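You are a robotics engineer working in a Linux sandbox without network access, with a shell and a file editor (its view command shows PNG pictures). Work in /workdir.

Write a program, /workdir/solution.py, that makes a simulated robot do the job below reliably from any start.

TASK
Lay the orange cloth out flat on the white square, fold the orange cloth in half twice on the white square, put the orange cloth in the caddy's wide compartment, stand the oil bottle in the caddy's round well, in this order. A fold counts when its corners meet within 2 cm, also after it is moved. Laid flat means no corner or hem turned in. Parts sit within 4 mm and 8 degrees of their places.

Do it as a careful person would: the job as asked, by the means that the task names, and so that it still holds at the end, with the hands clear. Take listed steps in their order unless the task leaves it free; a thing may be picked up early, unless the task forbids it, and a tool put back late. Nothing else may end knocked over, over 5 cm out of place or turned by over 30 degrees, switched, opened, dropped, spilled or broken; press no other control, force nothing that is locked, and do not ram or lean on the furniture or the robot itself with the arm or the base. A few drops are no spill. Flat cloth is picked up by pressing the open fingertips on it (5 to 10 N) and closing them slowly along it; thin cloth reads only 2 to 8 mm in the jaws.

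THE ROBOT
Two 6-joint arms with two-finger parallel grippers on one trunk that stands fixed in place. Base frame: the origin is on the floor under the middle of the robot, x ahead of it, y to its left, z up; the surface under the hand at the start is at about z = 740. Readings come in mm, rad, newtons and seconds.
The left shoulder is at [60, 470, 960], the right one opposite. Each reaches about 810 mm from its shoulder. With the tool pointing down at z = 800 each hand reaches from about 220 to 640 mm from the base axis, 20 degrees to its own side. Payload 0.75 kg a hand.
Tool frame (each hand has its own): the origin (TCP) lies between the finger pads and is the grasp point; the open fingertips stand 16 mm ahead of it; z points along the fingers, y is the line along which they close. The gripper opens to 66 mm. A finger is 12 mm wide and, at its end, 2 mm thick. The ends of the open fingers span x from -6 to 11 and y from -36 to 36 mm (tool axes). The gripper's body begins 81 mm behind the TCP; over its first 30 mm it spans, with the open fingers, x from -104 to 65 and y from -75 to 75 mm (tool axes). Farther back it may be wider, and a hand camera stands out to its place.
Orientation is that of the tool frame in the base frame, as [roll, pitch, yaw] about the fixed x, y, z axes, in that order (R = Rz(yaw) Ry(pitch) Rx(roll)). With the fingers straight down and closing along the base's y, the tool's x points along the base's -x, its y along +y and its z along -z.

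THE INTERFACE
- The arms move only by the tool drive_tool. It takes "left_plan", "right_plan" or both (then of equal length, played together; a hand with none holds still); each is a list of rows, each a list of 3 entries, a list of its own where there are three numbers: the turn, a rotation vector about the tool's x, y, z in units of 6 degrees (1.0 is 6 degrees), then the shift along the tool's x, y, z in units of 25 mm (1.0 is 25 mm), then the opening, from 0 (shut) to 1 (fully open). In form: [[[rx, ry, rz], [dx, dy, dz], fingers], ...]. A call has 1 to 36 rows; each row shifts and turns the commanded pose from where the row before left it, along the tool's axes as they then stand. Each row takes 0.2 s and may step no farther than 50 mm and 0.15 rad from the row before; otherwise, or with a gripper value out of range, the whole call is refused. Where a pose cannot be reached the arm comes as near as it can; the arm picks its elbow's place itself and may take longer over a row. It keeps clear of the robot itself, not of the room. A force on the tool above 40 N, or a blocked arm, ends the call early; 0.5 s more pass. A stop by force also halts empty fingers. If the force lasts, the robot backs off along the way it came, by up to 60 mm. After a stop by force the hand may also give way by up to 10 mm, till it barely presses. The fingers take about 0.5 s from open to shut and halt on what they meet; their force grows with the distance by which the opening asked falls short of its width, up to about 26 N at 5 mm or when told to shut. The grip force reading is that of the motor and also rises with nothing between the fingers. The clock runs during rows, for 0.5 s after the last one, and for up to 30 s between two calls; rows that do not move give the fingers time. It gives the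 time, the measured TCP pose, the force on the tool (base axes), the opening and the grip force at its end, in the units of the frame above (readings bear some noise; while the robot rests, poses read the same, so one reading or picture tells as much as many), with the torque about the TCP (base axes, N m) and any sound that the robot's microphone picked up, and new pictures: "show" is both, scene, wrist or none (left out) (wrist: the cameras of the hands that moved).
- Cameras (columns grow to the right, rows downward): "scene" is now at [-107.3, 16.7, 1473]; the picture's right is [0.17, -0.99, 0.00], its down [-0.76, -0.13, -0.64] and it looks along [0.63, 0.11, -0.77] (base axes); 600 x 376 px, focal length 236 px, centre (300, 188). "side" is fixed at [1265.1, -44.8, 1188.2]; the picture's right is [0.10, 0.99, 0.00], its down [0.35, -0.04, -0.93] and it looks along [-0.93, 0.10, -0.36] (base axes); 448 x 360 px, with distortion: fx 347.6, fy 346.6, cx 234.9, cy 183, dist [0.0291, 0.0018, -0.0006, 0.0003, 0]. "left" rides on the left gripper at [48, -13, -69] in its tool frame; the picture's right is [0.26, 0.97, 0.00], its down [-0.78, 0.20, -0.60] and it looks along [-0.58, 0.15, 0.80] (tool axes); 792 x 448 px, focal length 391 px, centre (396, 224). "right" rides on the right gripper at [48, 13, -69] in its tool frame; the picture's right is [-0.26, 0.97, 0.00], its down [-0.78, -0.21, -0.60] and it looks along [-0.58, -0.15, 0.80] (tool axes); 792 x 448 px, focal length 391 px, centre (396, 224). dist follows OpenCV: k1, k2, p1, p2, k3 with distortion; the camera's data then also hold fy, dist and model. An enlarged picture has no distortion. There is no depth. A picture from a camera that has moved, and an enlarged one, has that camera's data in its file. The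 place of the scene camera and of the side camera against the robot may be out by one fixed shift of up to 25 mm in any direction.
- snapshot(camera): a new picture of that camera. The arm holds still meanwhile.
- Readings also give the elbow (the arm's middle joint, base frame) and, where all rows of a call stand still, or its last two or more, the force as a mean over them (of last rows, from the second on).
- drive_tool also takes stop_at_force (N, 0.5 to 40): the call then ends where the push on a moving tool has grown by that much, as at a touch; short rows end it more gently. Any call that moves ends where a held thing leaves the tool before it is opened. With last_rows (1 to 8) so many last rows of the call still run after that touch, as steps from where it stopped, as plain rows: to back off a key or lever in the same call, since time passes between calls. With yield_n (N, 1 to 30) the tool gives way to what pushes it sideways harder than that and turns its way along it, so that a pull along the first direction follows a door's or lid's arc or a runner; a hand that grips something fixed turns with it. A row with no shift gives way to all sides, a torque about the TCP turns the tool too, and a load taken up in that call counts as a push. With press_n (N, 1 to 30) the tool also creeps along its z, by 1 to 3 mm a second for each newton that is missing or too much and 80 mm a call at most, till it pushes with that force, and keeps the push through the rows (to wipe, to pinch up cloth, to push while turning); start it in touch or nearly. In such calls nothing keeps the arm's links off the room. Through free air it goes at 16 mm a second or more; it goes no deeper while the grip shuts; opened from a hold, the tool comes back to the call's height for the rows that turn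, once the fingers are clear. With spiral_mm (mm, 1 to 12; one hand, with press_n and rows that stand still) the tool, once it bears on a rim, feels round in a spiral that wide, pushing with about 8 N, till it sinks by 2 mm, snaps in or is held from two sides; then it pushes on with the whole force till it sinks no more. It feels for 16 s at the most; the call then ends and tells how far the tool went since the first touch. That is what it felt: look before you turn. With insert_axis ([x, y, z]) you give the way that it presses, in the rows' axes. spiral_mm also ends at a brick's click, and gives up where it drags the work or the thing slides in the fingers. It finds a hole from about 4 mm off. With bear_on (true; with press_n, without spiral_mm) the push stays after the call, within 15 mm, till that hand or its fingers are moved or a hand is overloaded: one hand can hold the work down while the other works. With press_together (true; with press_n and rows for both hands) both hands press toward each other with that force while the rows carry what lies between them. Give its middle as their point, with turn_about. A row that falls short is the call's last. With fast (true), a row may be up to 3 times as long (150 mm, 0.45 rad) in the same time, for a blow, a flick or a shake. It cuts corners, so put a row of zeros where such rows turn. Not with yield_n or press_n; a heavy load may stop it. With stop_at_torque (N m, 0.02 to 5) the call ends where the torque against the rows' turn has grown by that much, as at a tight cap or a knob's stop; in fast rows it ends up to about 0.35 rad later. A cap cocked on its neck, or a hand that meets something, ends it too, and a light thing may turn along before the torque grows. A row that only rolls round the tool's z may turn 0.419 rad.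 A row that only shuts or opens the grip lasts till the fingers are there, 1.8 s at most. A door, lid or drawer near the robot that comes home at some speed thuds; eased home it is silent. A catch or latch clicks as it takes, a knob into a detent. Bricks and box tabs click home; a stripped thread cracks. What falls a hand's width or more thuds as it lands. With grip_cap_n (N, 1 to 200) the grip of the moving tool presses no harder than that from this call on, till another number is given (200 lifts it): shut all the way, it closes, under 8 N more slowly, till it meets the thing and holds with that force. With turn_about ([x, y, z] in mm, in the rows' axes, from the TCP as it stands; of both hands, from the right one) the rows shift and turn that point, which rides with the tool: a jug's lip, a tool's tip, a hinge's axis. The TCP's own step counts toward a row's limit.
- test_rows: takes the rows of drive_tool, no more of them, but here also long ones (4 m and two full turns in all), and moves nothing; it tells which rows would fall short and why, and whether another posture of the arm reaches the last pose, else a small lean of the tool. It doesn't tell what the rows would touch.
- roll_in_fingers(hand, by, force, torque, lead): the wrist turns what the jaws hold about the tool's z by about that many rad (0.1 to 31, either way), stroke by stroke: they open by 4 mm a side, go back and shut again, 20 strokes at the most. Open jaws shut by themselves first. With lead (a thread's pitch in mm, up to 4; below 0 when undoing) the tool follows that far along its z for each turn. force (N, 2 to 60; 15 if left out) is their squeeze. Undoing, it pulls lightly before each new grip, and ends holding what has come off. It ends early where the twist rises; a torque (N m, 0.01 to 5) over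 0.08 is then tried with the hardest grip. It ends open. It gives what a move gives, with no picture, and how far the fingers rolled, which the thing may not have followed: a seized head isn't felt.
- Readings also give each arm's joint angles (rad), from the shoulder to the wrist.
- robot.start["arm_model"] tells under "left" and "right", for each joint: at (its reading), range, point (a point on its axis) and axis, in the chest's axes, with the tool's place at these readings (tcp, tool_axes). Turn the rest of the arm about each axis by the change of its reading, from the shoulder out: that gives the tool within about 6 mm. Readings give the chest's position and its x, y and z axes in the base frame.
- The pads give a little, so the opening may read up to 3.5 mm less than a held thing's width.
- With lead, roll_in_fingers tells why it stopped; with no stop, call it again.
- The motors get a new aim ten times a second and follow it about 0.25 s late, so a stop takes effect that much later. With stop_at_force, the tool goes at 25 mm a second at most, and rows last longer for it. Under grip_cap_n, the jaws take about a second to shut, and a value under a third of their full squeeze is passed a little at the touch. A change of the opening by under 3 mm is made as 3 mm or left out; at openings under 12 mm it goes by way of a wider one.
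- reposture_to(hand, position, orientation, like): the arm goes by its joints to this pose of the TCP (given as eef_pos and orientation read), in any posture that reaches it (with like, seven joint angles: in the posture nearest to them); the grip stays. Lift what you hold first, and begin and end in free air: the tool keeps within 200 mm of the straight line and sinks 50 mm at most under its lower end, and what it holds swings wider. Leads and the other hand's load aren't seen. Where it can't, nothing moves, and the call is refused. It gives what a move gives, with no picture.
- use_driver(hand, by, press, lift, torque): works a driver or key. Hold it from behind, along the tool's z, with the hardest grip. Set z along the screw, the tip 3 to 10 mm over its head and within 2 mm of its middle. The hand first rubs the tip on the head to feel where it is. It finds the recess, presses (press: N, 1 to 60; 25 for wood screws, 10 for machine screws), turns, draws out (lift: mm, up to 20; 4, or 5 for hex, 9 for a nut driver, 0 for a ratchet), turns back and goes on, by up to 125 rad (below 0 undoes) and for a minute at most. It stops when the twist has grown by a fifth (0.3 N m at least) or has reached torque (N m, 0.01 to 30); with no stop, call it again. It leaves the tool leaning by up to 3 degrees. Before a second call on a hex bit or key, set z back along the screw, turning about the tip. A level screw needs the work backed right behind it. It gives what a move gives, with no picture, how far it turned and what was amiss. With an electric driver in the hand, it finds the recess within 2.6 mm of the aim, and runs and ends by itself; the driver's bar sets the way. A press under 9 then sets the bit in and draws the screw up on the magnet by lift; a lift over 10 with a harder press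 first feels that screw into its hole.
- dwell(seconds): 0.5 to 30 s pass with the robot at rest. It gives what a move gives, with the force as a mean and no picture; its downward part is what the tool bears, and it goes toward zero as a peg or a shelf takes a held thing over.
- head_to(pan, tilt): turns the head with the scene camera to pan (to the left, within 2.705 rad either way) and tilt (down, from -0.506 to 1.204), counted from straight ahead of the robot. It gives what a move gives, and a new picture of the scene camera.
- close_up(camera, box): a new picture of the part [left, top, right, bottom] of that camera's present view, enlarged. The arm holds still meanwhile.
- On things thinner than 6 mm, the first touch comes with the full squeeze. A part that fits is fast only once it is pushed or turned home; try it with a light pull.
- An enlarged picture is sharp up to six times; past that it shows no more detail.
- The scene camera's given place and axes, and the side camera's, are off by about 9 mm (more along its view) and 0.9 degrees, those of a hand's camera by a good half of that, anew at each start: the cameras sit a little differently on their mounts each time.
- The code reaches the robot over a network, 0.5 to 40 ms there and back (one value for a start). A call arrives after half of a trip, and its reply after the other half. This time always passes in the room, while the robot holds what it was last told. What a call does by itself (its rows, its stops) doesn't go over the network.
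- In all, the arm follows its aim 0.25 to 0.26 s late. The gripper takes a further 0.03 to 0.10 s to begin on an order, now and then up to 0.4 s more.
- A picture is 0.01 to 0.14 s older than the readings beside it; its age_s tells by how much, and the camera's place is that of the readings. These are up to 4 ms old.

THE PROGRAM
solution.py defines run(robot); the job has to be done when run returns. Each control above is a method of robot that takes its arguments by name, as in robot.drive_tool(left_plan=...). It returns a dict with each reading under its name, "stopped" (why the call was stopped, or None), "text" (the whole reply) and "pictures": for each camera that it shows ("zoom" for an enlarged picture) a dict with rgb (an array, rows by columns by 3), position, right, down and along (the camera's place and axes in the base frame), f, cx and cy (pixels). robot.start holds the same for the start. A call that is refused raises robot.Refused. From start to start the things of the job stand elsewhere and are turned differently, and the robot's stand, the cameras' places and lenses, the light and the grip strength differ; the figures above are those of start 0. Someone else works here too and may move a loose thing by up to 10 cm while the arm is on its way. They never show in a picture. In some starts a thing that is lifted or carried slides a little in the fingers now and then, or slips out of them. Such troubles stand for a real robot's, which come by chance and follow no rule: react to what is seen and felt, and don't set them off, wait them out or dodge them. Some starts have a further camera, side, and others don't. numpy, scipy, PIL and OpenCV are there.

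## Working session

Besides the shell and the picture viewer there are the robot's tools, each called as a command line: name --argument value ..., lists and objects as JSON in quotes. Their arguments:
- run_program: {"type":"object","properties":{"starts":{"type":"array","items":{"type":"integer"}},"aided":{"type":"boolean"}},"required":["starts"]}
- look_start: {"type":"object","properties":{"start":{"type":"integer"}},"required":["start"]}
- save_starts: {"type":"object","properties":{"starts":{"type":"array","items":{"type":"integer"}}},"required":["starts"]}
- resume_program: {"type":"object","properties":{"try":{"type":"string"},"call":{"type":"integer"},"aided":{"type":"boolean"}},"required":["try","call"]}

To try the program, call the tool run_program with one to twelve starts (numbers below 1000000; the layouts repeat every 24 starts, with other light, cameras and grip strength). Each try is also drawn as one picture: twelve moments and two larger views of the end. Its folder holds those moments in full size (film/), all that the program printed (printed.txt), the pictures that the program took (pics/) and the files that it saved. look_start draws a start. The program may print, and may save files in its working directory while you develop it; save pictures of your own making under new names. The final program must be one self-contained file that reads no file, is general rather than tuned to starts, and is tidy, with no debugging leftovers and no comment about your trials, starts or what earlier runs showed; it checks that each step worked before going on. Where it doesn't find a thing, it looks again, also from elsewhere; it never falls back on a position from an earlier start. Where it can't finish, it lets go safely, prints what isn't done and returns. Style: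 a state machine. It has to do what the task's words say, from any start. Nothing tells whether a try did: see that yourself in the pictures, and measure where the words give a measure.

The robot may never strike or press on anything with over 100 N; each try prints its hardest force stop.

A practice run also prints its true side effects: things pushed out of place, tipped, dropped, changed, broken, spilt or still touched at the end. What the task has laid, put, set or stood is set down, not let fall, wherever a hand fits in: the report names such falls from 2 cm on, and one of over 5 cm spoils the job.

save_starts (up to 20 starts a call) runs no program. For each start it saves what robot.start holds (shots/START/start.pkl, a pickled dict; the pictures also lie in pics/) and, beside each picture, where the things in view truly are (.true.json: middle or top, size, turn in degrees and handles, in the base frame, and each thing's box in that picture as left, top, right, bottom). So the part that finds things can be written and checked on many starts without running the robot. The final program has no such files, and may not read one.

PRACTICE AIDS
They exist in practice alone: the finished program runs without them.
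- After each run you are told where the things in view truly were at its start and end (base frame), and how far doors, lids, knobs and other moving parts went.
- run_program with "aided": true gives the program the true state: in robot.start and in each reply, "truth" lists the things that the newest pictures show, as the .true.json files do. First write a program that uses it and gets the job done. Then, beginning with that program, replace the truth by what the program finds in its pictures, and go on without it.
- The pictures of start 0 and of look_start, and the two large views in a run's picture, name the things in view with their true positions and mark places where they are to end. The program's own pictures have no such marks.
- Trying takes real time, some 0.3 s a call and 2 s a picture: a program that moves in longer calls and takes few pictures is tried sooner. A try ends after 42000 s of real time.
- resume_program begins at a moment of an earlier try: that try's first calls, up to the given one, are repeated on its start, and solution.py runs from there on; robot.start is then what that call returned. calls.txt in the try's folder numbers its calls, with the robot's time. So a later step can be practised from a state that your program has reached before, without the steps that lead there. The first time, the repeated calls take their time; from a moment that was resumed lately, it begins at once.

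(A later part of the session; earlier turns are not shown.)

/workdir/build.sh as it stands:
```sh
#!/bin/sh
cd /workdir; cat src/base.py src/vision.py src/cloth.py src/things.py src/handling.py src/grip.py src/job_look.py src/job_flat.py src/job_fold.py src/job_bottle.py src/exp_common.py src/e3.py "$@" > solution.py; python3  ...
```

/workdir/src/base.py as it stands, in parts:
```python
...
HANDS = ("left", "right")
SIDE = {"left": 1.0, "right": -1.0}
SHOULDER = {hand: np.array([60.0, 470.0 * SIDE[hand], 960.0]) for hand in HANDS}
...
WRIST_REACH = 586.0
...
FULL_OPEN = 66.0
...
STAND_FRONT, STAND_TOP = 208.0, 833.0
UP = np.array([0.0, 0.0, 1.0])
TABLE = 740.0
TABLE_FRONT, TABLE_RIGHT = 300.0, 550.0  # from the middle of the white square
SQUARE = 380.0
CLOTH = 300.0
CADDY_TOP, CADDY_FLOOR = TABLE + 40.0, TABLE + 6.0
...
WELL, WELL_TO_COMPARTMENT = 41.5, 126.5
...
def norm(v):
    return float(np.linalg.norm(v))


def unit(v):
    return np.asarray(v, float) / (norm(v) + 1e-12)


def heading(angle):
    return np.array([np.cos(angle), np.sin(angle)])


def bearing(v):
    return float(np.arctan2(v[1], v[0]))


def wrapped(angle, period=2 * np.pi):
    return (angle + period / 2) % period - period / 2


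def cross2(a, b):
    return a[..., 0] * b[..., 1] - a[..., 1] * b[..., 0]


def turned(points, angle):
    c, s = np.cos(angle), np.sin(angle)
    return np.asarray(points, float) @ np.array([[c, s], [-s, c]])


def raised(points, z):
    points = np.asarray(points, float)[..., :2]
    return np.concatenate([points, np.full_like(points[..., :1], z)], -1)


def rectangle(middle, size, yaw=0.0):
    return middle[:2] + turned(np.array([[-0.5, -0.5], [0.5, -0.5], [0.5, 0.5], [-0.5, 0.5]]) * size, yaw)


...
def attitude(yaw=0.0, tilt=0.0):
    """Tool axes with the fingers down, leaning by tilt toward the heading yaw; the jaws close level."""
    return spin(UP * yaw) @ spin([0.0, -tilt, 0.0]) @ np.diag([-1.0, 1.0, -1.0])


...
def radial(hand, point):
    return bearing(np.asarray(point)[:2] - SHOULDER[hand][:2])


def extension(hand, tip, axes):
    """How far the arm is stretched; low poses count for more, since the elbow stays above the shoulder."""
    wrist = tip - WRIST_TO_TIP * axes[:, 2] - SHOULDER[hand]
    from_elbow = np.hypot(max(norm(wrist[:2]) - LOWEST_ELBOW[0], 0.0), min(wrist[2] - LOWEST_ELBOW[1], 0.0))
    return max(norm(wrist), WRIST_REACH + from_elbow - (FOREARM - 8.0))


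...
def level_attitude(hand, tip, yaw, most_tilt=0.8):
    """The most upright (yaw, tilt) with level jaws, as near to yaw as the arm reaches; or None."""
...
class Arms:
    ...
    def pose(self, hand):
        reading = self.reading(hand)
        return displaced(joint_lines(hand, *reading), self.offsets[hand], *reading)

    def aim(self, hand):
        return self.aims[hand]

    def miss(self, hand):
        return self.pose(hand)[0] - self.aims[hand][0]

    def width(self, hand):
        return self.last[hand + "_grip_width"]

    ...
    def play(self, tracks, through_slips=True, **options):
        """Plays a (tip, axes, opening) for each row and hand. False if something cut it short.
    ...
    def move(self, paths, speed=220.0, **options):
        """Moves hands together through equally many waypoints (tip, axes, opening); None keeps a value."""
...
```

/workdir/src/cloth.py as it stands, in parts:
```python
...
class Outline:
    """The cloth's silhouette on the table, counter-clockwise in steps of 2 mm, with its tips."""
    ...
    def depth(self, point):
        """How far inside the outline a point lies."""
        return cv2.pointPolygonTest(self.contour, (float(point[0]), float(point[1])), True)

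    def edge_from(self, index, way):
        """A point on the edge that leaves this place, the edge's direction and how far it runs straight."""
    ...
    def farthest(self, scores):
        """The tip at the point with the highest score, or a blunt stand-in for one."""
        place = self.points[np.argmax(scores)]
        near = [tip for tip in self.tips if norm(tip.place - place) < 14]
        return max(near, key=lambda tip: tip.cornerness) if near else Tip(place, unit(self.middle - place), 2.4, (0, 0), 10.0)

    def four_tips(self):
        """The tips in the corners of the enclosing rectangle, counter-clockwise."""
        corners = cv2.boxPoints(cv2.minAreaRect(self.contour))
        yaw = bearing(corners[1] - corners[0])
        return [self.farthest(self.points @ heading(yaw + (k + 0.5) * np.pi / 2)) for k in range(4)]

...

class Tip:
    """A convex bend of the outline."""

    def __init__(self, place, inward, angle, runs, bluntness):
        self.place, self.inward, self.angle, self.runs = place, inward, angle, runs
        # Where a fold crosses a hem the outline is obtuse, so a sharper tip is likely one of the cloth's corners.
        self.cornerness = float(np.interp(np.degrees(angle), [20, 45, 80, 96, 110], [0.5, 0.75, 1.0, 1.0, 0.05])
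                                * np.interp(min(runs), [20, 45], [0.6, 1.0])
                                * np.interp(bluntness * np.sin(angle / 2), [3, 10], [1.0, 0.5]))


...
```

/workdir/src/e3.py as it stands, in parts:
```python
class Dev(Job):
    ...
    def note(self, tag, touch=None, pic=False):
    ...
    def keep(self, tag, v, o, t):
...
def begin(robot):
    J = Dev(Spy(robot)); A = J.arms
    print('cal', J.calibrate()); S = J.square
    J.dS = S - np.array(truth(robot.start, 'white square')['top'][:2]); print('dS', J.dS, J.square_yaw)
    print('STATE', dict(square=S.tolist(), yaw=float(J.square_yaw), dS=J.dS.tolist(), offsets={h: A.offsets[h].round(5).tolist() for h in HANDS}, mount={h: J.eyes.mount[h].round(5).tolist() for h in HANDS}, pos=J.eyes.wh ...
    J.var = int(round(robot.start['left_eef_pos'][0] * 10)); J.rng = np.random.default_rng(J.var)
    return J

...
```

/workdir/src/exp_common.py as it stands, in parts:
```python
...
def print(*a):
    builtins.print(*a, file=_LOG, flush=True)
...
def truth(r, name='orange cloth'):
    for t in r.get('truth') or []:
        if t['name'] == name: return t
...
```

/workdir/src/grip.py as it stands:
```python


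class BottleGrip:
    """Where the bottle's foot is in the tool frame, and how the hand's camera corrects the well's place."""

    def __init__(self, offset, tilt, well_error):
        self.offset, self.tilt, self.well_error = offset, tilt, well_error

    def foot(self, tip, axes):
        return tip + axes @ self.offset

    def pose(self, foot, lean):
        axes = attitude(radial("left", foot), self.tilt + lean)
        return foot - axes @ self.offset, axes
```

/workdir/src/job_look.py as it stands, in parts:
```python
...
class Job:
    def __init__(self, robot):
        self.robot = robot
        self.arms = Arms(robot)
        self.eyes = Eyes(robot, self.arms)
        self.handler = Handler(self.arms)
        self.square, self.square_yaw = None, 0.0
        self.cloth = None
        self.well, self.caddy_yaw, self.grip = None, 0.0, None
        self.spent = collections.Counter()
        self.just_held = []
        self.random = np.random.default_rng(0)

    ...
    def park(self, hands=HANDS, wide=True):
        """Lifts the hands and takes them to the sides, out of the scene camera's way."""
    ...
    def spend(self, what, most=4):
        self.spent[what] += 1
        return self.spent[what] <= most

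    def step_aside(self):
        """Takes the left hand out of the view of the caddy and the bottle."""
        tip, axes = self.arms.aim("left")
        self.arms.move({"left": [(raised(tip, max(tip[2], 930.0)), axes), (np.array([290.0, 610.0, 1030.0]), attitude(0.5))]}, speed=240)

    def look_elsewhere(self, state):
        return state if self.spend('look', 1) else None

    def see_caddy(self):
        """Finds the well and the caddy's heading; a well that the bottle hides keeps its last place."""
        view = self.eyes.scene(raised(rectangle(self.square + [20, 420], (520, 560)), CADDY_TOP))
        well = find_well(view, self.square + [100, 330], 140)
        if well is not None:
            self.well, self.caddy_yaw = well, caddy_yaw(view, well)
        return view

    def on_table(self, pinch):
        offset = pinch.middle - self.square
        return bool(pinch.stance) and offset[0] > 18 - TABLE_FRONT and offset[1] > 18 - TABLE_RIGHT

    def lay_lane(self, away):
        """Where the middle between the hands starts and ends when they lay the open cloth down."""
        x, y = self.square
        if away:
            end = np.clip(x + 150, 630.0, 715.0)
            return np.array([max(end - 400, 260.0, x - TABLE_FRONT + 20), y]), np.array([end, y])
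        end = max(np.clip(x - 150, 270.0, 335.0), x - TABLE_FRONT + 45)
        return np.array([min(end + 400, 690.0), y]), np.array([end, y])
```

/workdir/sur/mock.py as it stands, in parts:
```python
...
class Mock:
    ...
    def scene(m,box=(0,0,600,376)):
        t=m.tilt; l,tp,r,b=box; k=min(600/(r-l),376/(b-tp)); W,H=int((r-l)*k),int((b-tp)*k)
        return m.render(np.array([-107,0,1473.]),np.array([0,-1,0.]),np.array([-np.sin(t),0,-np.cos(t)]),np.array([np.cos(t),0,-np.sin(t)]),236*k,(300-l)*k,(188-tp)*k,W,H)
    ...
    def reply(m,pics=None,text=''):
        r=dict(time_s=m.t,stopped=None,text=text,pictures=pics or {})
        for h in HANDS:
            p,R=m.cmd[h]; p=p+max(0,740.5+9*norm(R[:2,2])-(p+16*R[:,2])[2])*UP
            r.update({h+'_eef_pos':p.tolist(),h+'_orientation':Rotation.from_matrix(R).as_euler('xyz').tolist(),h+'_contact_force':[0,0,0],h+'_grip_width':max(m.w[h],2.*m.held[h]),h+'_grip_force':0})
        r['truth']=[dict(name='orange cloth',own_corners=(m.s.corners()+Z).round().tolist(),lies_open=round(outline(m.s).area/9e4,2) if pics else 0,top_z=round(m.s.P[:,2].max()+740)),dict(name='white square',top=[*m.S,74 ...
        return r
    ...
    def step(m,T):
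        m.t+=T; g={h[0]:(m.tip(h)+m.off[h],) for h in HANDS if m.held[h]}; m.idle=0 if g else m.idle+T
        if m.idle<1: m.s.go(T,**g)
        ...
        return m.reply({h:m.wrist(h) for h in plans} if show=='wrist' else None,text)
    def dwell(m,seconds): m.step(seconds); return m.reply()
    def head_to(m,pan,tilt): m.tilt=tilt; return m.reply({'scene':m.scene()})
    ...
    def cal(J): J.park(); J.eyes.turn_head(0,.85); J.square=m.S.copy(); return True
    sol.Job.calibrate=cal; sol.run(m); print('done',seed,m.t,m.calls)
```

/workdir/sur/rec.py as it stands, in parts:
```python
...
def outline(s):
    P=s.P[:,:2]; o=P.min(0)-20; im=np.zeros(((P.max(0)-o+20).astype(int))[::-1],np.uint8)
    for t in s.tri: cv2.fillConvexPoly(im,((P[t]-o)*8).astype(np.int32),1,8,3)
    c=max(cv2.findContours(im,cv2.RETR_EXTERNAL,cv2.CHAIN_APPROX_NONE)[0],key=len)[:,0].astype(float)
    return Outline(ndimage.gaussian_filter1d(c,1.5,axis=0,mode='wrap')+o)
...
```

View /workdir/pics/m.png

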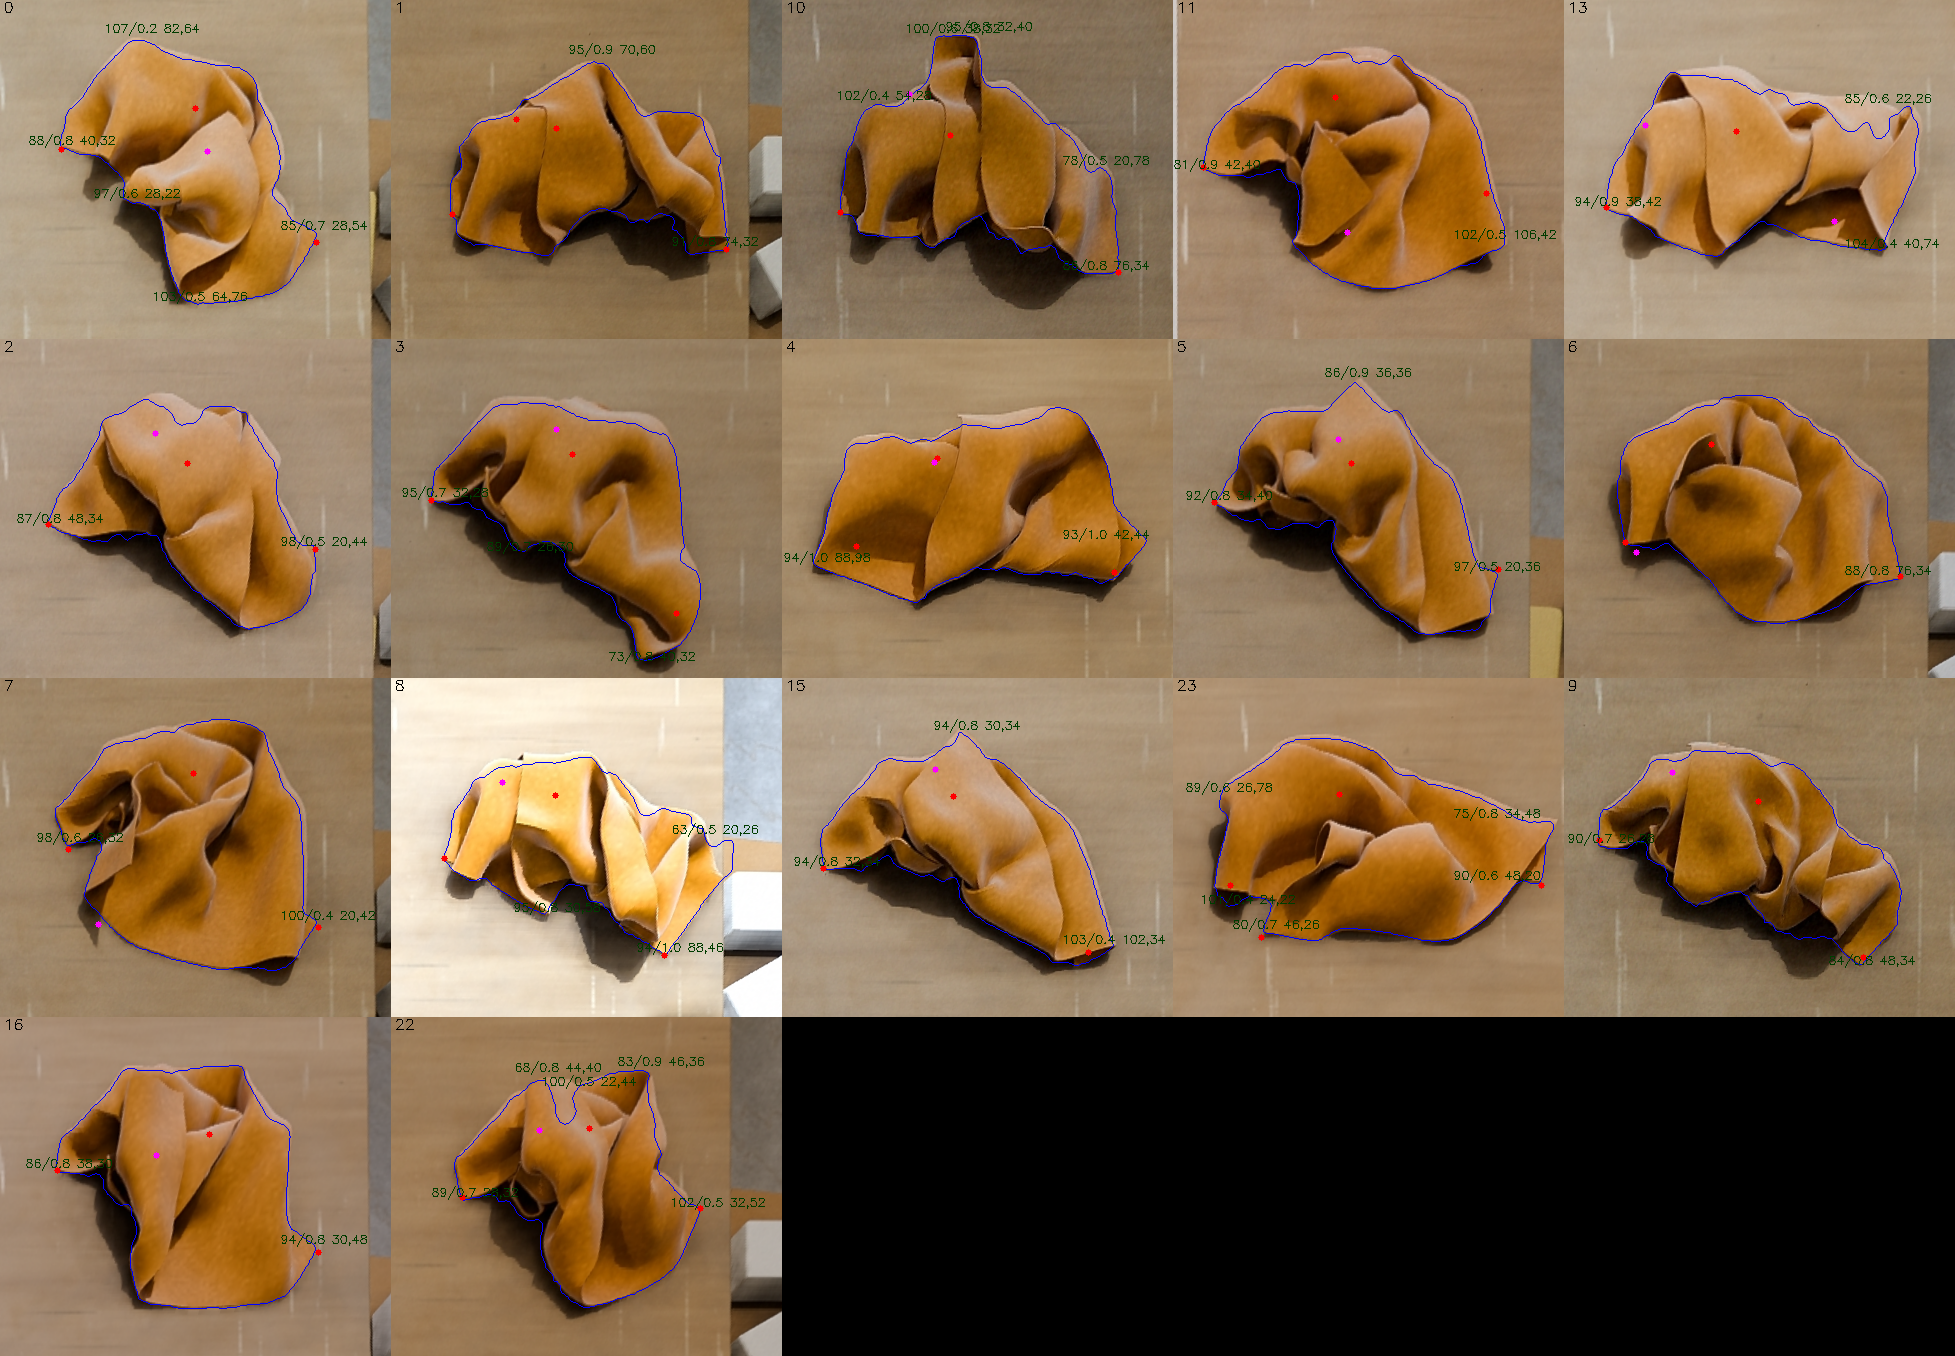

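```bash
cd /workdir; python3 - <<'P'
s=open('src/cloth.py').read()
i=s.index('    def four_tips(self):'); j=s.index('class Tip:')
s=s[:i].rstrip()+'''


class Sheet:
    """An outline taken as four-sided. Corners run near right, far right, far left, near left."""

    def __init__(self, outline):
        points = outline.points
        box = cv2.boxPoints(cv2.minAreaRect(outline.contour))
        yaw = wrapped(bearing(box[1] - box[0]), np.pi / 2)
        scores = [points @ heading(yaw + (k - 1.5) * np.pi / 2) for k in range(4)]
        self.tips = [outline.farthest(score) for score in scores]
        ends = [int(np.argmax(score)) for score in scores]
        lines, self.waviness = [], []
        for first, last in zip(ends, ends[1:] + ends[:1]):
            side = np.roll(points, -first, 0)[:max((last - first) % len(points), 6)]
            side = side[len(side) // 6:-(len(side) // 6)].astype(np.float32)
            direction, point = cv2.fitLine(side, cv2.DIST_HUBER, 2, 0.01, 0.01).reshape(2, 2).astype(float)
            lines.append((point, direction))
            self.waviness.append(float(np.abs(cross2(side - point, direction)).max()))
        self.corners = np.array([p + a * cross2(q - p, b) / cross2(a, b) if abs(cross2(a, b)) > 0.5 else points[end]
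                                 for (p, a), (q, b), end in zip(lines, lines[-1:] + lines[:-1], ends)])
        edges = np.roll(self.corners, -1, 0) - self.corners
        self.sides = np.linalg.norm(edges, axis=1)
        self.gaps = np.array([max(0.0, -outline.depth(corner)) for corner in self.corners])
        self.middle = self.corners.mean(0)
        self.yaw = bearing(edges[0] - edges[2] + turned(edges[1] - edges[3], -np.pi / 2))


'''+s[j:]
open('src/cloth.py','w').write(s)
P
cat > src/handling.py <<'P'


# ---------------------------------------------------------------- handling cloth

class Pinch:
    """Where a hand is to pinch: the outer finger's spot, the way from it to the inner finger, and the opening.

    The inner finger stays put while the jaws shut, unless the pinch is centred.
    """

    def __init__(self, hand, outer, inward, opening=40.0, centred=False, floor=TABLE, stance=None):
        self.hand, self.opening, self.centred, self.floor = hand, opening, centred, floor
        self.middle = outer + unit(inward) * opening / 2
        outward = heading(radial(hand, self.middle))
        utmost = self.middle + outward * (6.0 + max(0.0, outward @ unit(inward)) * opening / 2 * (not centred))
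        self.stance = stance or level_attitude(hand, raised(utmost, floor), bearing(inward) + np.pi / 2)
        if self.middle[0] < STAND_FRONT + 7 + 0.1 * abs(self.middle[1] - SHOULDER[hand][1]):
            self.stance = None
        if self.stance:
            self.yaw, self.tilt = self.stance
            self.axes = attitude(self.yaw, self.tilt)
            self.sign = np.sign(self.axes[:2, 1] @ inward)
            self.line = self.sign * self.axes[:2, 1]
            self.askew = abs(float(cross2(self.line, unit(inward))))

    @classmethod
    def at_tip(cls, hand, tip, inset=13.0, opening=38.0, floor=TABLE):
        """Across a tip, along its middle line."""
        return cls(hand, tip.place + inset * tip.inward, tip.inward, opening, floor=floor)

    @classmethod
    def along_hem(cls, hand, outer, along, inside, inset=9.0, opening=38.0, centred=False):
        """A pleat in a hem, with both fingers on the cloth even where the jaws can't be set parallel to it."""
        across = turned(unit(along), np.pi / 2)
        across *= np.sign(across @ inside)
        pinch = cls(hand, outer + inset * across, along, opening, centred)
        if pinch.stance:
            pinch.middle = pinch.middle + across * max(0.0, pinch.askew * opening / 2 - 2.0)
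        return pinch

    def touch(self):
        """The tool's tip when the fingers touch down."""
        pad = min(9.0, 2.5 + 20 * self.tilt)
        return raised(self.middle - pad * self.axes[:2, 0], touch_height(self.axes, self.floor))

    def widen(self, more):
        self.opening += more
        if not self.centred:
            self.middle = self.middle + self.line * more / 2


def touch_height(axes, floor=TABLE):
    return floor + 0.5 + 9.0 * norm(axes[:2, 2])


class Handler:
    """The hands' moves with the cloth."""

    def __init__(self, arms):
        self.arms = arms
        self.held = {}

    def holds(self, *hands):
        return all(hand in self.held and self.arms.width(hand) > 0.25 for hand in hands)

    def press_on(self, spots, depth=4.5):
        """From just above, brings each tip to its spot and aims so much deeper, which presses with about 10 N."""
        arms = self.arms
        arms.move({hand: [(spot - depth * UP,)] for hand, spot in spots.items()}, speed=50)
        short = {hand: np.clip(depth - arms.miss(hand)[2], -4, 4) for hand in spots}
        if max(map(abs, short.values())) > 2.0:
            arms.move({hand: [(arms.aim(hand)[0] - short[hand] * UP,)] for hand in spots})

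    def work_jaws(self, pinches, widths):
        """Takes the pressed jaws through these shares of each pinch's opening."""
        tracks = {}
        for p in pinches:
            tip, axes = self.arms.aim(p.hand)
            start = self.arms.opening[p.hand]
            slide = 0.0 if p.centred else p.sign / 2
            tracks[p.hand] = [(tip + slide * (start - width) * axes[:, 1], axes, width) for width in widths(p)]
        self.arms.play(tracks)

    def shut_on(self, pinches):
        self.press_on({p.hand: p.touch() for p in pinches})
        self.note('down', {p.hand: p.touch() for p in pinches})
        self.work_jaws(pinches, lambda p: (*np.linspace(p.opening, 13.0, 6)[1:], 0.0, 0.0))
        self.note('shut', {p.hand: p.touch() for p in pinches})
        self.held.update({p.hand: p for p in pinches})

    def pinch(self, pinches, retry=True, from_side=0.0):
        """Presses the open fingertips on the cloth and shuts them. True if every hand then holds some."""
        arms = self.arms
        arms.move({p.hand: [(p.touch() + [0, SIDE[p.hand] * from_side, 90], p.axes, p.opening),
                            (p.touch() + 40 * UP,), (p.touch() + 12 * UP,)] for p in pinches})
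        self.shut_on(pinches)
        missed = [p for p in pinches if not self.holds(p.hand)]
        if missed and retry:
            for p in missed:
                p.widen(14.0)
            arms.move({p.hand: [(arms.aim(p.hand)[0] + 20 * UP, None, 12.0), (p.touch() + 16 * UP, None, p.opening), (None,)]
                       for p in missed})
            self.shut_on(missed)
        return self.holds(*(p.hand for p in pinches))

    def let_go(self, hands, sweep=(0.0, 0.0)):
        """Opens the jaws; a sweep lays over the flap that stood in them."""
        paths = {}
        for hand in hands:
            tip = self.arms.aim(hand)[0] + raised(sweep, 0.0)
            paths[hand] = [(None, None, 16.0 if any(sweep) else 34.0), (None,), (tip,), (tip + 45 * UP,)]
            self.held.pop(hand, None)
        self.arms.move(paths, speed=110)

    def unpinch(self, hands):
        """Presses down and opens the jaws along the table, which draws the pleats flat again."""
        arms = self.arms
        pinches = [self.held.pop(hand) for hand in hands]
        self.press_on({p.hand: raised(arms.aim(p.hand)[0], touch_height(arms.aim(p.hand)[1], p.floor)) for p in pinches}, 3.5)
        self.note('updown')
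        self.work_jaws(pinches, lambda p: np.linspace(12.0, min(FULL_OPEN, p.opening + 6), 5))
        arms.move({hand: [(arms.aim(hand)[0] + 45 * UP,)] for hand in hands}, speed=110)

    def drag(self, strokes, opening=16.0):
        """Presses the fingertips on the cloth and slides it: (from, to) for each hand. False if out of reach."""
        stances = {hand: level_attitude(hand, raised(max(ends, key=lambda p: norm(p - SHOULDER[hand][:2])), TABLE),
                                        radial(hand, ends[1])) for hand, ends in strokes.items()}
        if not all(stances.values()):
            return False
        arms = self.arms
        axes = {hand: attitude(*stance) for hand, stance in stances.items()}
        spots = {hand: raised(strokes[hand][0], touch_height(axes[hand])) for hand in strokes}
        arms.move({hand: [(spot + 80 * UP, axes[hand], opening), (spot + 12 * UP,)] for hand, spot in spots.items()})
        self.press_on(spots)
        self.note('dragdown')
        arms.move({hand: [(raised(strokes[hand][1], arms.aim(hand)[0][2]),)] for hand in strokes}, speed=70)
        self.note('dragged')
        arms.move({hand: [(arms.aim(hand)[0] + 45 * UP,)] for hand in strokes}, speed=110)
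        return True

    @staticmethod
    def trail(length, travel, slack=20.0, last=6.0):
        """(distance, height) of a hand that lays hanging cloth down: level at first, so that its end trails."""
        laid = min(25 + slack, 0.3 * length)
        return [(0.0, length + slack), (travel - length + laid - 10, length - laid), (travel - 25, last + 12), (travel, last)]

    def lay_kite(self, hand, start, end):
        """Hangs the cloth from one hand and draws it out on the table."""
        tip, _ = self.arms.aim(hand)
        self.arms.move({hand: [(tip + 100 * UP,), (raised((tip[:2] + start) / 2, TABLE + 380), attitude()),
                               (raised(start, TABLE + 445), attitude())]})
        self.arms.move({hand: [(raised(start + gone * unit(end - start), TABLE + height), attitude())
                               for gone, height in self.trail(392.0, norm(end - start), 32.0, 14.0)]}, speed=200)

    def lay(self, start, end, length, stretch=3.0, ease=20.0, keep_tilts=False):
        """Both hands lift the cloth till it hangs by this length, turn it across the way and lay it from start to end."""
        arms = self.arms
        tips = {hand: arms.pose(hand)[0][:2] for hand in HANDS}
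        middle, line = (tips["left"] + tips["right"]) / 2, tips["left"] - tips["right"]
        turn, span = wrapped(np.pi / 2 - bearing(line)), norm(line) + stretch
        yaws = {hand: bearing(arms.aim(hand)[1][:2, 1]) - np.pi / 2 for hand in HANDS}
        tilts = {hand: self.held[hand].tilt for hand in HANDS}

        def waypoint(hand, place, height, share, width, upright=1.0):
            tip = raised(place + SIDE[hand] * width / 2 * heading(bearing(line) + share * turn), TABLE + height)
            return tip, attitude(yaws[hand] + share * turn, tilts[hand] * (1.0 if keep_tilts else 1 - upright))

        lift, down = {}, {}
        for hand in HANDS:
            lift[hand] = [(raised(tips[hand] - SIDE[hand] * ease / 2 * unit(line), TABLE + 50),)]
            for share in np.linspace(0, 1, 6):
                height = np.interp(share, [0.0, 0.8], [100.0, length + 35])
                lift[hand].append(waypoint(hand, middle + share * (start - middle), height, share, norm(line) - ease, share))
            lift[hand].append(waypoint(hand, start, length + 35, 1.0, span))
            down[hand] = [waypoint(hand, start + gone * unit(end - start), height, 1.0, span)
                          for gone, height in self.trail(length, norm(end - start))]
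            stance = None if keep_tilts else level_attitude(hand, raised(down[hand][-1][0], TABLE), yaws[hand] + turn)
            if stance and abs(wrapped(stance[0] - yaws[hand] - turn)) > np.pi / 2:
                stance = (stance[0] + np.pi, -stance[1])
            axes = attitude(*stance) if stance else down[hand][-1][1]
            down[hand][-2:] = [(tip + 9 * norm(axes[:2, 2]) * UP, axes) for tip, _ in down[hand][-2:]]
        arms.move(lift)
        self.hang()
        arms.move(down, speed=200)
        self.note('laid')
        return self.holds(*HANDS)
P
cat > src/job_flat.py <<'P'

    # ------------------------------------------------------------ states that lay the cloth flat

    def lay_lane(self, away, span):
        """Where the middle between the hands starts and ends when they lay the open cloth down."""
        x, y = self.square
        y += np.clip(-y, -28.0, 28.0)
        if away:
            end = min(max(x + 140, 590.0), SHOULDER["left"][0] + np.sqrt(706 ** 2 - (470 + abs(y) - span / 2) ** 2))
            return np.array([max(end - 390, 255.0, x - TABLE_FRONT + 15), y]), np.array([end, y])
        end = max(np.clip(x - 150, 270.0, 320.0), x - TABLE_FRONT + 40)
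        return np.array([min(end + 390, 680.0), y]), np.array([end, y])

    def survey(self):
        self.park(wide=False)
        cloth = self.see_cloth()
        if cloth is None:
            return self.look_elsewhere(self.survey)
        if cloth.area > 0.88 * CLOTH ** 2:
            if self.lies_flat():
                return self.fold_once if self.well_placed() else self.tug
        if cloth.area > 0.6 * CLOTH ** 2 and self.hem_choices():
            return self.take_hem
        return self.take_tip

    def lies_flat(self):
        sheet = Sheet(self.cloth)
        return self.cloth.area > 0.94 * CLOTH ** 2 and sheet.gaps.max() < 14 and sheet.sides.min() > CLOTH - 22

    def flat_place(self):
        """Where the open cloth is best laid: on the square, as near to the hands' common reach as that allows."""
        return self.square + np.clip([470.0, 0.0] - self.square, -27, 27)

    def well_placed(self):
        sheet = Sheet(self.cloth)
        return np.abs(sheet.corners - self.square).max() < SQUARE / 2 + 2 and abs(sheet.yaw) < 0.2

    def tug(self):
        """Two fingertips near the leading corners slide the open cloth to its place and pull its hem straight."""
        sheet, place = Sheet(self.cloth), self.flat_place()
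        ahead = 1.0 if place[0] > sheet.middle[0] else -1.0
        strokes = {}
        for hand, index in zip(HANDS, (2, 1) if ahead > 0 else (3, 0)):
            inset = np.array([ahead * 27.0, SIDE[hand] * 20.0])
            goal = place + np.array([ahead, SIDE[hand]]) * CLOTH / 2
            strokes[hand] = (sheet.corners[index] - turned(inset, sheet.yaw), goal - inset)
        if not self.handler.drag(strokes):
            return self.take_hem
        return self.survey

    def take_tip(self):
        """The right hand takes the likeliest corner and draws the cloth out by it."""
        self.park()
        cloth = self.see_cloth()
        if cloth is None:
            return self.look_elsewhere(self.survey)
        heaped = cloth.area < 0.3 * CLOTH ** 2
        tips = [(tip.cornerness * self.random.uniform(0.7, 1.0), tip) for tip in cloth.tips
                if all(norm(tip.place - spot) > 60 for spot in self.just_held)]
        if self.tail is not None:
            tips.append((2.0, cloth.farthest(-np.linalg.norm(cloth.points - self.tail, axis=1))))
        elif heaped and self.spend("heap", 2):
            tips.append((2.0, cloth.farthest(cloth.points @ heading(1.8))))
        choices = [(value + norm(tip.place - cloth.middle) / 400, Pinch.at_tip("right", tip, *((9.0, 32.0) if heaped else ())))
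                   for value, tip in tips]
        choices += [(0.0, Pinch("right", point, cloth.middle - point)) for point in cloth.points[::20]]
        choices = [(value - 0.6 * pinch.tilt, pinch) for value, pinch in choices if self.on_table(pinch)]
        self.tail, self.just_held = None, []
        if not choices:
            return None
        if not self.handler.pinch([max(choices, key=lambda choice: choice[0])[1]]):
            self.handler.let_go(["right"])
            return self.take_tip
        start = np.array([max(335.0, self.square[0] - 225), min(self.square[1] + 160, 175.0)])
        self.handler.lay_kite("right", start, start + 540 * heading(-1.36))
        return self.take_tail

    def drop_anchor(self):
        self.just_held = [self.arms.pose("right")[0][:2]]
        self.handler.let_go(["right"])
        return self.take_tip

    def take_tail(self):
        """The left hand takes the hem near the far end; stretched between the hands, the cloth hangs as a triangle."""
        cloth = self.see_cloth()
        if cloth is None or not self.handler.holds("right"):
            return self.drop_anchor()
        anchor = self.arms.pose("right")[0][:2]
        reaches = np.linalg.norm(cloth.points - anchor, axis=1)
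        tail = cloth.points[np.argmax(reaches)]
        choices = []
        if reaches.max() > 330 and reaches.min() < 60:
            for way in (1, -1):
                _, direction, run = cloth.edge_from(int(np.argmax(reaches)), way)
                steps = int(np.clip(run - 16, 56, 90) / Outline.STEP)
                before, spot, after = cloth.points[(np.argmax(reaches) + way * steps + np.array([-8, 0, 8])) % len(reaches)]
                pinch = Pinch("left", spot + 9 * turned(unit(after - before), np.pi / 2), turned(after - before, np.pi / 2), 36.0)
                spread = abs(cross2(unit(spot - tail), unit(anchor - tail)))
                if self.on_table(pinch) and spread > 0.42:
                    choices.append((min(spread, 0.75) + steps / 150 - 0.2 * pinch.tilt, pinch))
        if not choices:
            self.tail = tail
            return self.drop_anchor()
        if not self.handler.pinch([max(choices, key=lambda choice: choice[0])[1]]):
            self.handler.let_go(["left"])
            self.park(["left"], wide=False)
            return self.take_tail if self.spend("tail", 3) else self.drop_anchor()
        span = norm(self.arms.pose("left")[0][:2] - anchor)
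        start = np.array([max(275.0, self.square[0] - 275), min(self.square[1] + 140, 175.0) - span / 2])
        self.handler.lay(start, start + [335, 0], 240.0)
        self.handler.let_go(["left"])
        return self.take_apex

    def take_apex(self):
        """The triangle's apex is a neighbour of the held corner; by these two the cloth hangs open."""
        self.park(["left"], wide=False)
        cloth = self.see_cloth()
        if cloth is None or not self.handler.holds("right"):
            return self.drop_anchor()
        anchor = self.arms.pose("right")[0][:2]
        apex = cloth.farthest(cloth.points @ heading(np.pi + 0.25))
        pinch = self.corner_pinch("left", apex, anchor)
        if not (self.on_table(pinch) and 205 < norm(apex.place - anchor) < 320):
            self.tail = apex.place
            return self.drop_anchor()
        if not self.handler.pinch([pinch]):
            self.handler.let_go(["left"])
            return self.take_apex if self.spend("apex", 3) else self.drop_anchor()
        return self.lay_open(False)

    def corner_pinch(self, hand, tip, other):
        along = unit(other - tip.place)
        return Pinch.along_hem(hand, tip.place + 12 * along, along, tip.inward)

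    def hem_choices(self):
        """Pairs of neighbouring corners that the hands can take, the best first."""
        sheet, choices = Sheet(self.cloth), []
        for pair in ((0, 1), (1, 2), (2, 3), (3, 0)):
            left, right = sorted((sheet.tips[k] for k in pair), key=lambda tip: -tip.place[1])
            line = left.place - right.place
            pinches = [self.corner_pinch("left", left, right.place), self.corner_pinch("right", right, left.place)]
            clean = left.cornerness + right.cornerness
            if (all(map(self.on_table, pinches)) and 230 < norm(line) < 330 and unit(line)[1] > 0.3
                    and (clean > 1.2 or self.cloth.area > 0.78 * CLOTH ** 2)):
                again = sum(norm(tip.place - spot) < 80 for tip in (left, right) for spot in self.just_held)
                value = clean - 0.6 * again - 0.3 * sum(p.tilt for p in pinches) - sum(sheet.gaps[k] for k in pair) / 60
                away = cross2(line, self.cloth.middle - right.place) > 0
                choices.append((value + unit(line)[1] + self.random.uniform(0, 0.2), pinches, away))
        return sorted(choices, key=lambda choice: -choice[0])

    def take_hem(self):
        """Both hands take two corners of the roughly spread cloth and lay it anew, the same side up."""
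        choices = self.hem_choices()
        if not choices:
            return self.take_tip
        _, pinches, away = choices[0]
        if not self.handler.pinch(pinches):
            self.handler.let_go(HANDS)
            return self.survey
        return self.lay_open(away)

    def lay_open(self, away):
        span = norm(self.arms.pose("left")[0] - self.arms.pose("right")[0])
        held = self.handler.lay(*self.lay_lane(away, span), 288.0)
        self.just_held = [self.arms.pose(hand)[0][:2] for hand in HANDS]
        (self.handler.unpinch if held else self.handler.let_go)(HANDS)
        return self.survey
P
cat > src/job_fold.py <<'P'

    # ------------------------------------------------------------ states that fold the cloth and put it away

    def fold_once(self):
        """Lifted by the middles of its side hems, the cloth hangs in half; it is laid down so, spine first."""
        corners = Sheet(self.cloth).corners
        pinches = []
        for hand, near, far in (("left", 3, 2), ("right", 0, 1)):
            middle, along = (corners[near] + corners[far]) / 2, unit(corners[far] - corners[near])
            pinches.append(Pinch.along_hem(hand, middle - 20 * along, along, self.cloth.middle - middle, 11.0, 40.0, True))
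        if not all(map(self.on_table, pinches)):
            return self.take_hem
        if not self.handler.pinch(pinches):
            self.handler.let_go(HANDS)
            return self.survey
        end = np.array([max(self.square[0] - 168, 345.0), self.square[1] + np.clip(45 * self.far_side() - self.square[1], -33, 33)])
        self.handler.lay(end + [230, 0], end, 132.0, stretch=1.0, ease=4.0)
        self.handler.let_go(HANDS, sweep=(-22.0, 0.0))
        return self.check_half

    def far_side(self):
        """1 if the left hand is to take the folded strip's far edge, -1 if the right one."""
        return 1.0 if self.square[1] > -30 else -1.0

    def check_half(self):
        self.park(wide=False)
        if self.see_cloth() is None:
            return self.survey
        sides = Sheet(self.cloth).sides
        if min(sides[1], sides[3]) < CLOTH - 40 or not 120 < np.mean(sides[::2]) < 175:
            return self.survey
        return self.fold_twice

    def fold_twice(self):
        """The same with the strip. The hands stand one behind the other, the near one leaning well back."""
        sheet, side = Sheet(self.cloth), self.far_side()
        far_hand, near_hand = HANDS[::int(side)]
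        near, far = (sheet.corners[[0, 3]].mean(0), sheet.corners[[1, 2]].mean(0))
        along = unit(far - near)
        across = turned(along, np.pi / 2)
        near, far = near + 9 * along, far - 11 * along
        for swing in (0.0, 0.1, 0.2, 0.35):
            yaw = bearing(along) - side * swing
            tilt = next((t for t in np.arange(0.0, 0.6, 0.01)
                         if extension(far_hand, raised(far + 6 * along, TABLE), attitude(yaw, t)) < WRIST_REACH - 1), 0.6)
            if tilt < 0.15:
                break
        pinches = [Pinch(far_hand, far - 23 * across, across, 46.0, True, stance=(yaw, tilt)),
                   Pinch(near_hand, near - 23 * across, across, 46.0, True, stance=(bearing(along) + side * max(swing, 0.2), 0.7))]
        if not self.handler.pinch(pinches, from_side=130.0):
            self.handler.let_go(HANDS)
            return self.check_half
        if side > 0:
            end = np.array([max(self.square[0] - 165, 350.0), self.square[1] + np.clip(20 - self.square[1], -90, 90)])
        else:
            end = np.array([self.square[0] + 10, self.square[1] + np.clip(20 - self.square[1], -90, 90)])
        self.handler.lay(end + [side * 210, 0], end, 130.0, stretch=1.0, ease=0.0, keep_tilts=True)
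        self.handler.let_go(HANDS, sweep=(-side * 22.0, 0.0))
        self.corner_index = 2 if side > 0 else 0
        return self.check_quarter

    def check_quarter(self):
        self.park(wide=False)
        if self.see_cloth() is None:
            return self.survey
        sides = Sheet(self.cloth).sides
        if sides.min() < 105 or sides.max() > 185:
            return self.survey
        return self.stow_cloth

    def stow_cloth(self):
        """The left hand takes all four corners together and lays the folded cloth along the compartment's diagonal."""
        sheet = Sheet(self.cloth)
        self.step_aside()
        self.see_caddy()
        corner = sheet.corners[self.corner_index]
        pinch = self.stack_pinch(corner, unit(sheet.middle - corner))
        if not (self.on_table(pinch) and self.handler.pinch([pinch])):
            self.handler.let_go(["left"])
            return self.check_quarter
        tip, axes = self.arms.aim("left")
        self.arms.move({"left": [(raised(tip[:2] + 15 * pinch.line, TABLE + 60),)]}, speed=120)
        self.hang()
        self.arms.move({"left": [(raised(tip[:2] + 60 * pinch.line, TABLE + 225), attitude(pinch.yaw))]}, speed=150)
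        self.hang()
        self.see_caddy()
        middle = self.well - WELL_TO_COMPARTMENT * heading(self.caddy_yaw)
        way = heading(self.caddy_yaw + np.pi / 4) * -np.sign(pinch.line @ heading(self.caddy_yaw + np.pi / 4))
        axes = attitude(pinch.yaw + wrapped(bearing(-way) - bearing(pinch.line)))
        length = 212.0 - pinch.opening - self.stack_inset
        end = length - 98.0
        path = [(-190, length + 62), (-140, length + 30), (-100, length + 6), (-62, length - 22), (end - 25, 26), (end, 14)]
        self.arms.move({"left": [(raised(middle + gone * way, TABLE + height), axes) for gone, height in path]}, speed=140)
        self.hang()
        pinch.floor = CADDY_FLOOR
        self.stack_release(way)
        return self.check_stowed

    def check_stowed(self):
        self.step_aside()
        self.look_caddy()
        return self.take_bottle
P
python3 - <<'P'
s=open('/workdir/src/job_look.py').read()
i=s.index('    def lay_lane('); s=s[:i].rstrip()+'\n'
s=s.replace("        self.just_held = []\n","        self.just_held, self.tail = [], None\n")
s=s.replace("return bool(pinch.stance) and offset[0]","return bool(pinch.stance) and offset[0]")
open('/workdir/src/job_look.py','w').write(s)
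P
cat > src/r10.py <<'P'
class Exp(Dev):
    lays = 0; tugs = 0
    def __init__(self, robot):
        super().__init__(robot); self.handler.hang = self.hang
    def hang(self):
        A = self.arms; hs = [h for h in HANDS if h in self.handler.held]
        if not hs: return
        P = np.mean([A.pose(h)[0] for h in hs], 0); z = P[2]
        v = self.eyes.scene(np.vstack([raised(rectangle(P, (240, 380)), TABLE), raised(rectangle(P, (60, 380)), z + 30)]))
        self.t = truth(self.robot.seen); self.keep('hang', v, None, self.t); self.note('hang', hs)
    def look_caddy(self):
        M = self.well - WELL_TO_COMPARTMENT * heading(self.caddy_yaw)
        v = self.eyes.scene(raised(rectangle(M, (280, 300)), 760)); self.t = truth(self.robot.seen); self.keep('stowed', v, None, self.t)
    def see_cloth(self):
        o = super().see_cloth()
        if o is not None and (o.area > .7 * 9e4 or self.tag.startswith('check')):
            s = Sheet(o); print('   sheet sides', s.sides, 'gaps', s.gaps, 'wav', np.array(s.waviness), 'yaw %.2f' % s.yaw, 'mid', s.middle - self.square, 'corner', np.array([t.cornerness for t in s.tips]))
        return o
    def lies_flat(self):
        if self.tag == 'survey' and self.tugs >= 1 and self.lays >= 2 and self.cloth.area > .92 * 9e4: return True
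        return super().lies_flat() or (self.lays >= 3 and self.cloth.area > .9 * 9e4)
    def well_placed(self):
        return self.tugs >= 2 or (super().well_placed() and (self.tugs or self.var % 2))
    def tug(self):
        self.tugs += 1; return super().tug()
    def lay_open(self, away):
        self.lays += 1; print('   LAY away', away, [(h, round(p.yaw, 2), round(p.tilt, 2), round(p.askew, 2), p.opening) for h, p in self.handler.held.items()]); return super().lay_open(away)
    def corner_pinch(self, hand, tip, other):
        along = unit(other - tip.place)
        if self.geo == 'hem' or self.tag == 'take_apex': return super().corner_pinch(hand, tip, other)
        if self.geo == 'tip': return Pinch.at_tip(hand, tip, 14., 34.)
        n = turned(along, np.pi / 2); n *= np.sign(n @ tip.inward)
        return Pinch.along_hem(hand, tip.place + 12 * n, n, tip.inward, 10., 36.)
    def stack_pinch(self, corner, inward):
        return Pinch('left', corner + self.stack_inset * inward, inward, 50.)
    def stack_release(self, way):
        if self.var % 3 == 0: self.handler.let_go(['left'], sweep=20 * way)
        else: self.handler.unpinch(['left'])
    def check_stowed(self):
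        super().check_stowed(); return None

def setup(J):
    J.geo = ['hem', 'hem', 'tip', 'norm'][J.var // 3 % 4]; J.stack_inset = [-4., 12.][J.var // 12 % 2]
    print('VAR', J.geo, J.stack_inset, 'tug', not J.var % 2, 'unpinch', J.var % 3 > 0)
def run(robot):
    global Dev
    Dev = Exp
    J = begin(robot); A = J.arms; setup(J); state = J.take_tip
    while state and A.last['time_s'] < 225:
        state = step(J, state)
    print('END', state, A.last['time_s'])
P
./build.sh src/r10.py; python3 - <<'P'
s=open('/workdir/sur/mock.py').read()
s=s.replace("    def dwell(m,seconds)","    def reposture_to(m,**k): return m.reply()\n    def dwell(m,seconds)")
s=s.replace("    sol.Job.calibrate=cal;","    sol.joint_lag=lambda *a:np.zeros(6)\n    def sc(J): J.well=m.S+[101.5,330]; return J.eyes.scene(raised(rectangle(m.S+[20,420],(520,560)),780))\n    sol.Job.see_caddy=sc; sol.Job.calibrate=cal;")
open('/workdir/sur/mock.py','w').write(s)
P
(timeout 550 python3 sur/mock.py 4 > /tmp/m4.txt 2>&1 &) ; timeout 550 python3 sur/mock.py 5 2>&1 | tail -20; sleep 5; tail /tmp/m4.txt; grep -h "^##\|VAR\|END" sur/out5/log.txt | tr '\n' ' '; echo;  grep -h "^##\|VAR\|END" sur/out4/log.txt | tr '\n' ' '
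```

```text
  File "/workdir/solution.py", line 1536, in run
    J = begin(robot); A = J.arms; setup(J); state = J.take_tip
  File "/workdir/solution.py", line 1477, in begin
    J = Dev(Spy(robot)); A = J.arms
  File "/workdir/solution.py", line 1492, in __init__
    super().__init__(robot); self.handler.hang = self.hang
    ~~~~~~~~~~~~~~~~^^^^^^^
  File "/workdir/solution.py", line 1441, in __init__
    super().__init__(robot); self.handler.note = self.note
    ~~~~~~~~~~~~~~~~^^^^^^^
  File "/workdir/solution.py", line 937, in __init__
    self.arms = Arms(robot)
                ~~~~^^^^^^^
  File "/workdir/solution.py", line 181, in __init__
    self.take_over(hand)
    ~~~~~~~~~~~~~~^^^^^^
  File "/workdir/solution.py", line 189, in take_over
    like=self.last[hand + "_joint angles"])
         ~~~~~~~~~^^^^^^^^^^^^^^^^^^^^^^^^
KeyError: 'left_joint angles'
  File "/workdir/solution.py", line 937, in __init__
    self.arms = Arms(robot)
                ~~~~^^^^^^^
  File "/workdir/solution.py", line 181, in __init__
    self.take_over(hand)
    ~~~~~~~~~~~~~~^^^^^^
  File "/workdir/solution.py", line 189, in take_over
    like=self.last[hand + "_joint angles"])
         ~~~~~~~~~^^^^^^^^^^^^^^^^^^^^^^^^
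KeyError: 'left_joint angles'
```

```bash
cd /workdir; sed -i "s/h+'_grip_force':0})/h+'_grip_force':0,h+'_joint angles':[0]*7})/" sur/mock.py; (timeout 550 python3 sur/mock.py 4 > /tmp/m4.txt 2>&1 &) ; timeout 550 python3 sur/mock.py 5 2>&1 | tail -20; sleep 5; tail /tmp/m4.txt; grep -h "^##\|VAR\|END" sur/out5/log.txt | tr '\n' ' '; echo;  grep -h "^##\|VAR\|END" sur/out4/log.txt | tr '\n' ' '
```

```text
done 5 233.09999999999638 97
VAR hem 12.0 tug True unpinch True ## take_tip 1.9 ## take_tail 15.79999999999998 ## take_tip 17.499999999999975 ## take_tail 33.29999999999994 ## take_tip 34.99999999999996 ## take_tail 51.200000000000145 ## take_apex 66.40000000000032 ## take_tip 71.00000000000037 ## take_tail 88.80000000000058 ## take_tip 90.5000000000006 ## take_tail 105.90000000000077 ## take_apex 121.10000000000095 ## survey 141.20000000000044 ## take_hem 145.30000000000024 ## survey 161.49999999999955 ## take_hem 163.79999999999944 ## survey 180.59999999999872 ## take_hem 182.29999999999865 ## survey 197.699999999998 ## take_tip 199.9999999999979 ## take_tail 216.19999999999715 ## take_tip 217.89999999999708 END <bound method Job.take_tail of <sol.Exp object at 0x7fd385bb41a0>> 233.09999999999638 
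VAR hem 12.0 tug True unpinch True ## take_tip 1.9 ## take_tail 17.399999999999974 ## take_apex 32.399999999999935 ## survey 49.90000000000012 ## take_tip 52.00000000000014 ## take_tail 68.40000000000033 ## take_tip 70.10000000000035 ## take_tail 86.50000000000054 ## take_tip 88.20000000000056 ## take_tail 104.60000000000075 ## take_apex 119.60000000000092 ## take_tip 124.00000000000097 ## take_tail 142.00000000000037 ## take_tip 143.7000000000003 ## take_tail 160.09999999999954 ## take_tip 161.79999999999947 ## take_tail 177.99999999999872 ## take_tip 179.69999999999865 ## take_tail 196.0999999999979 
```

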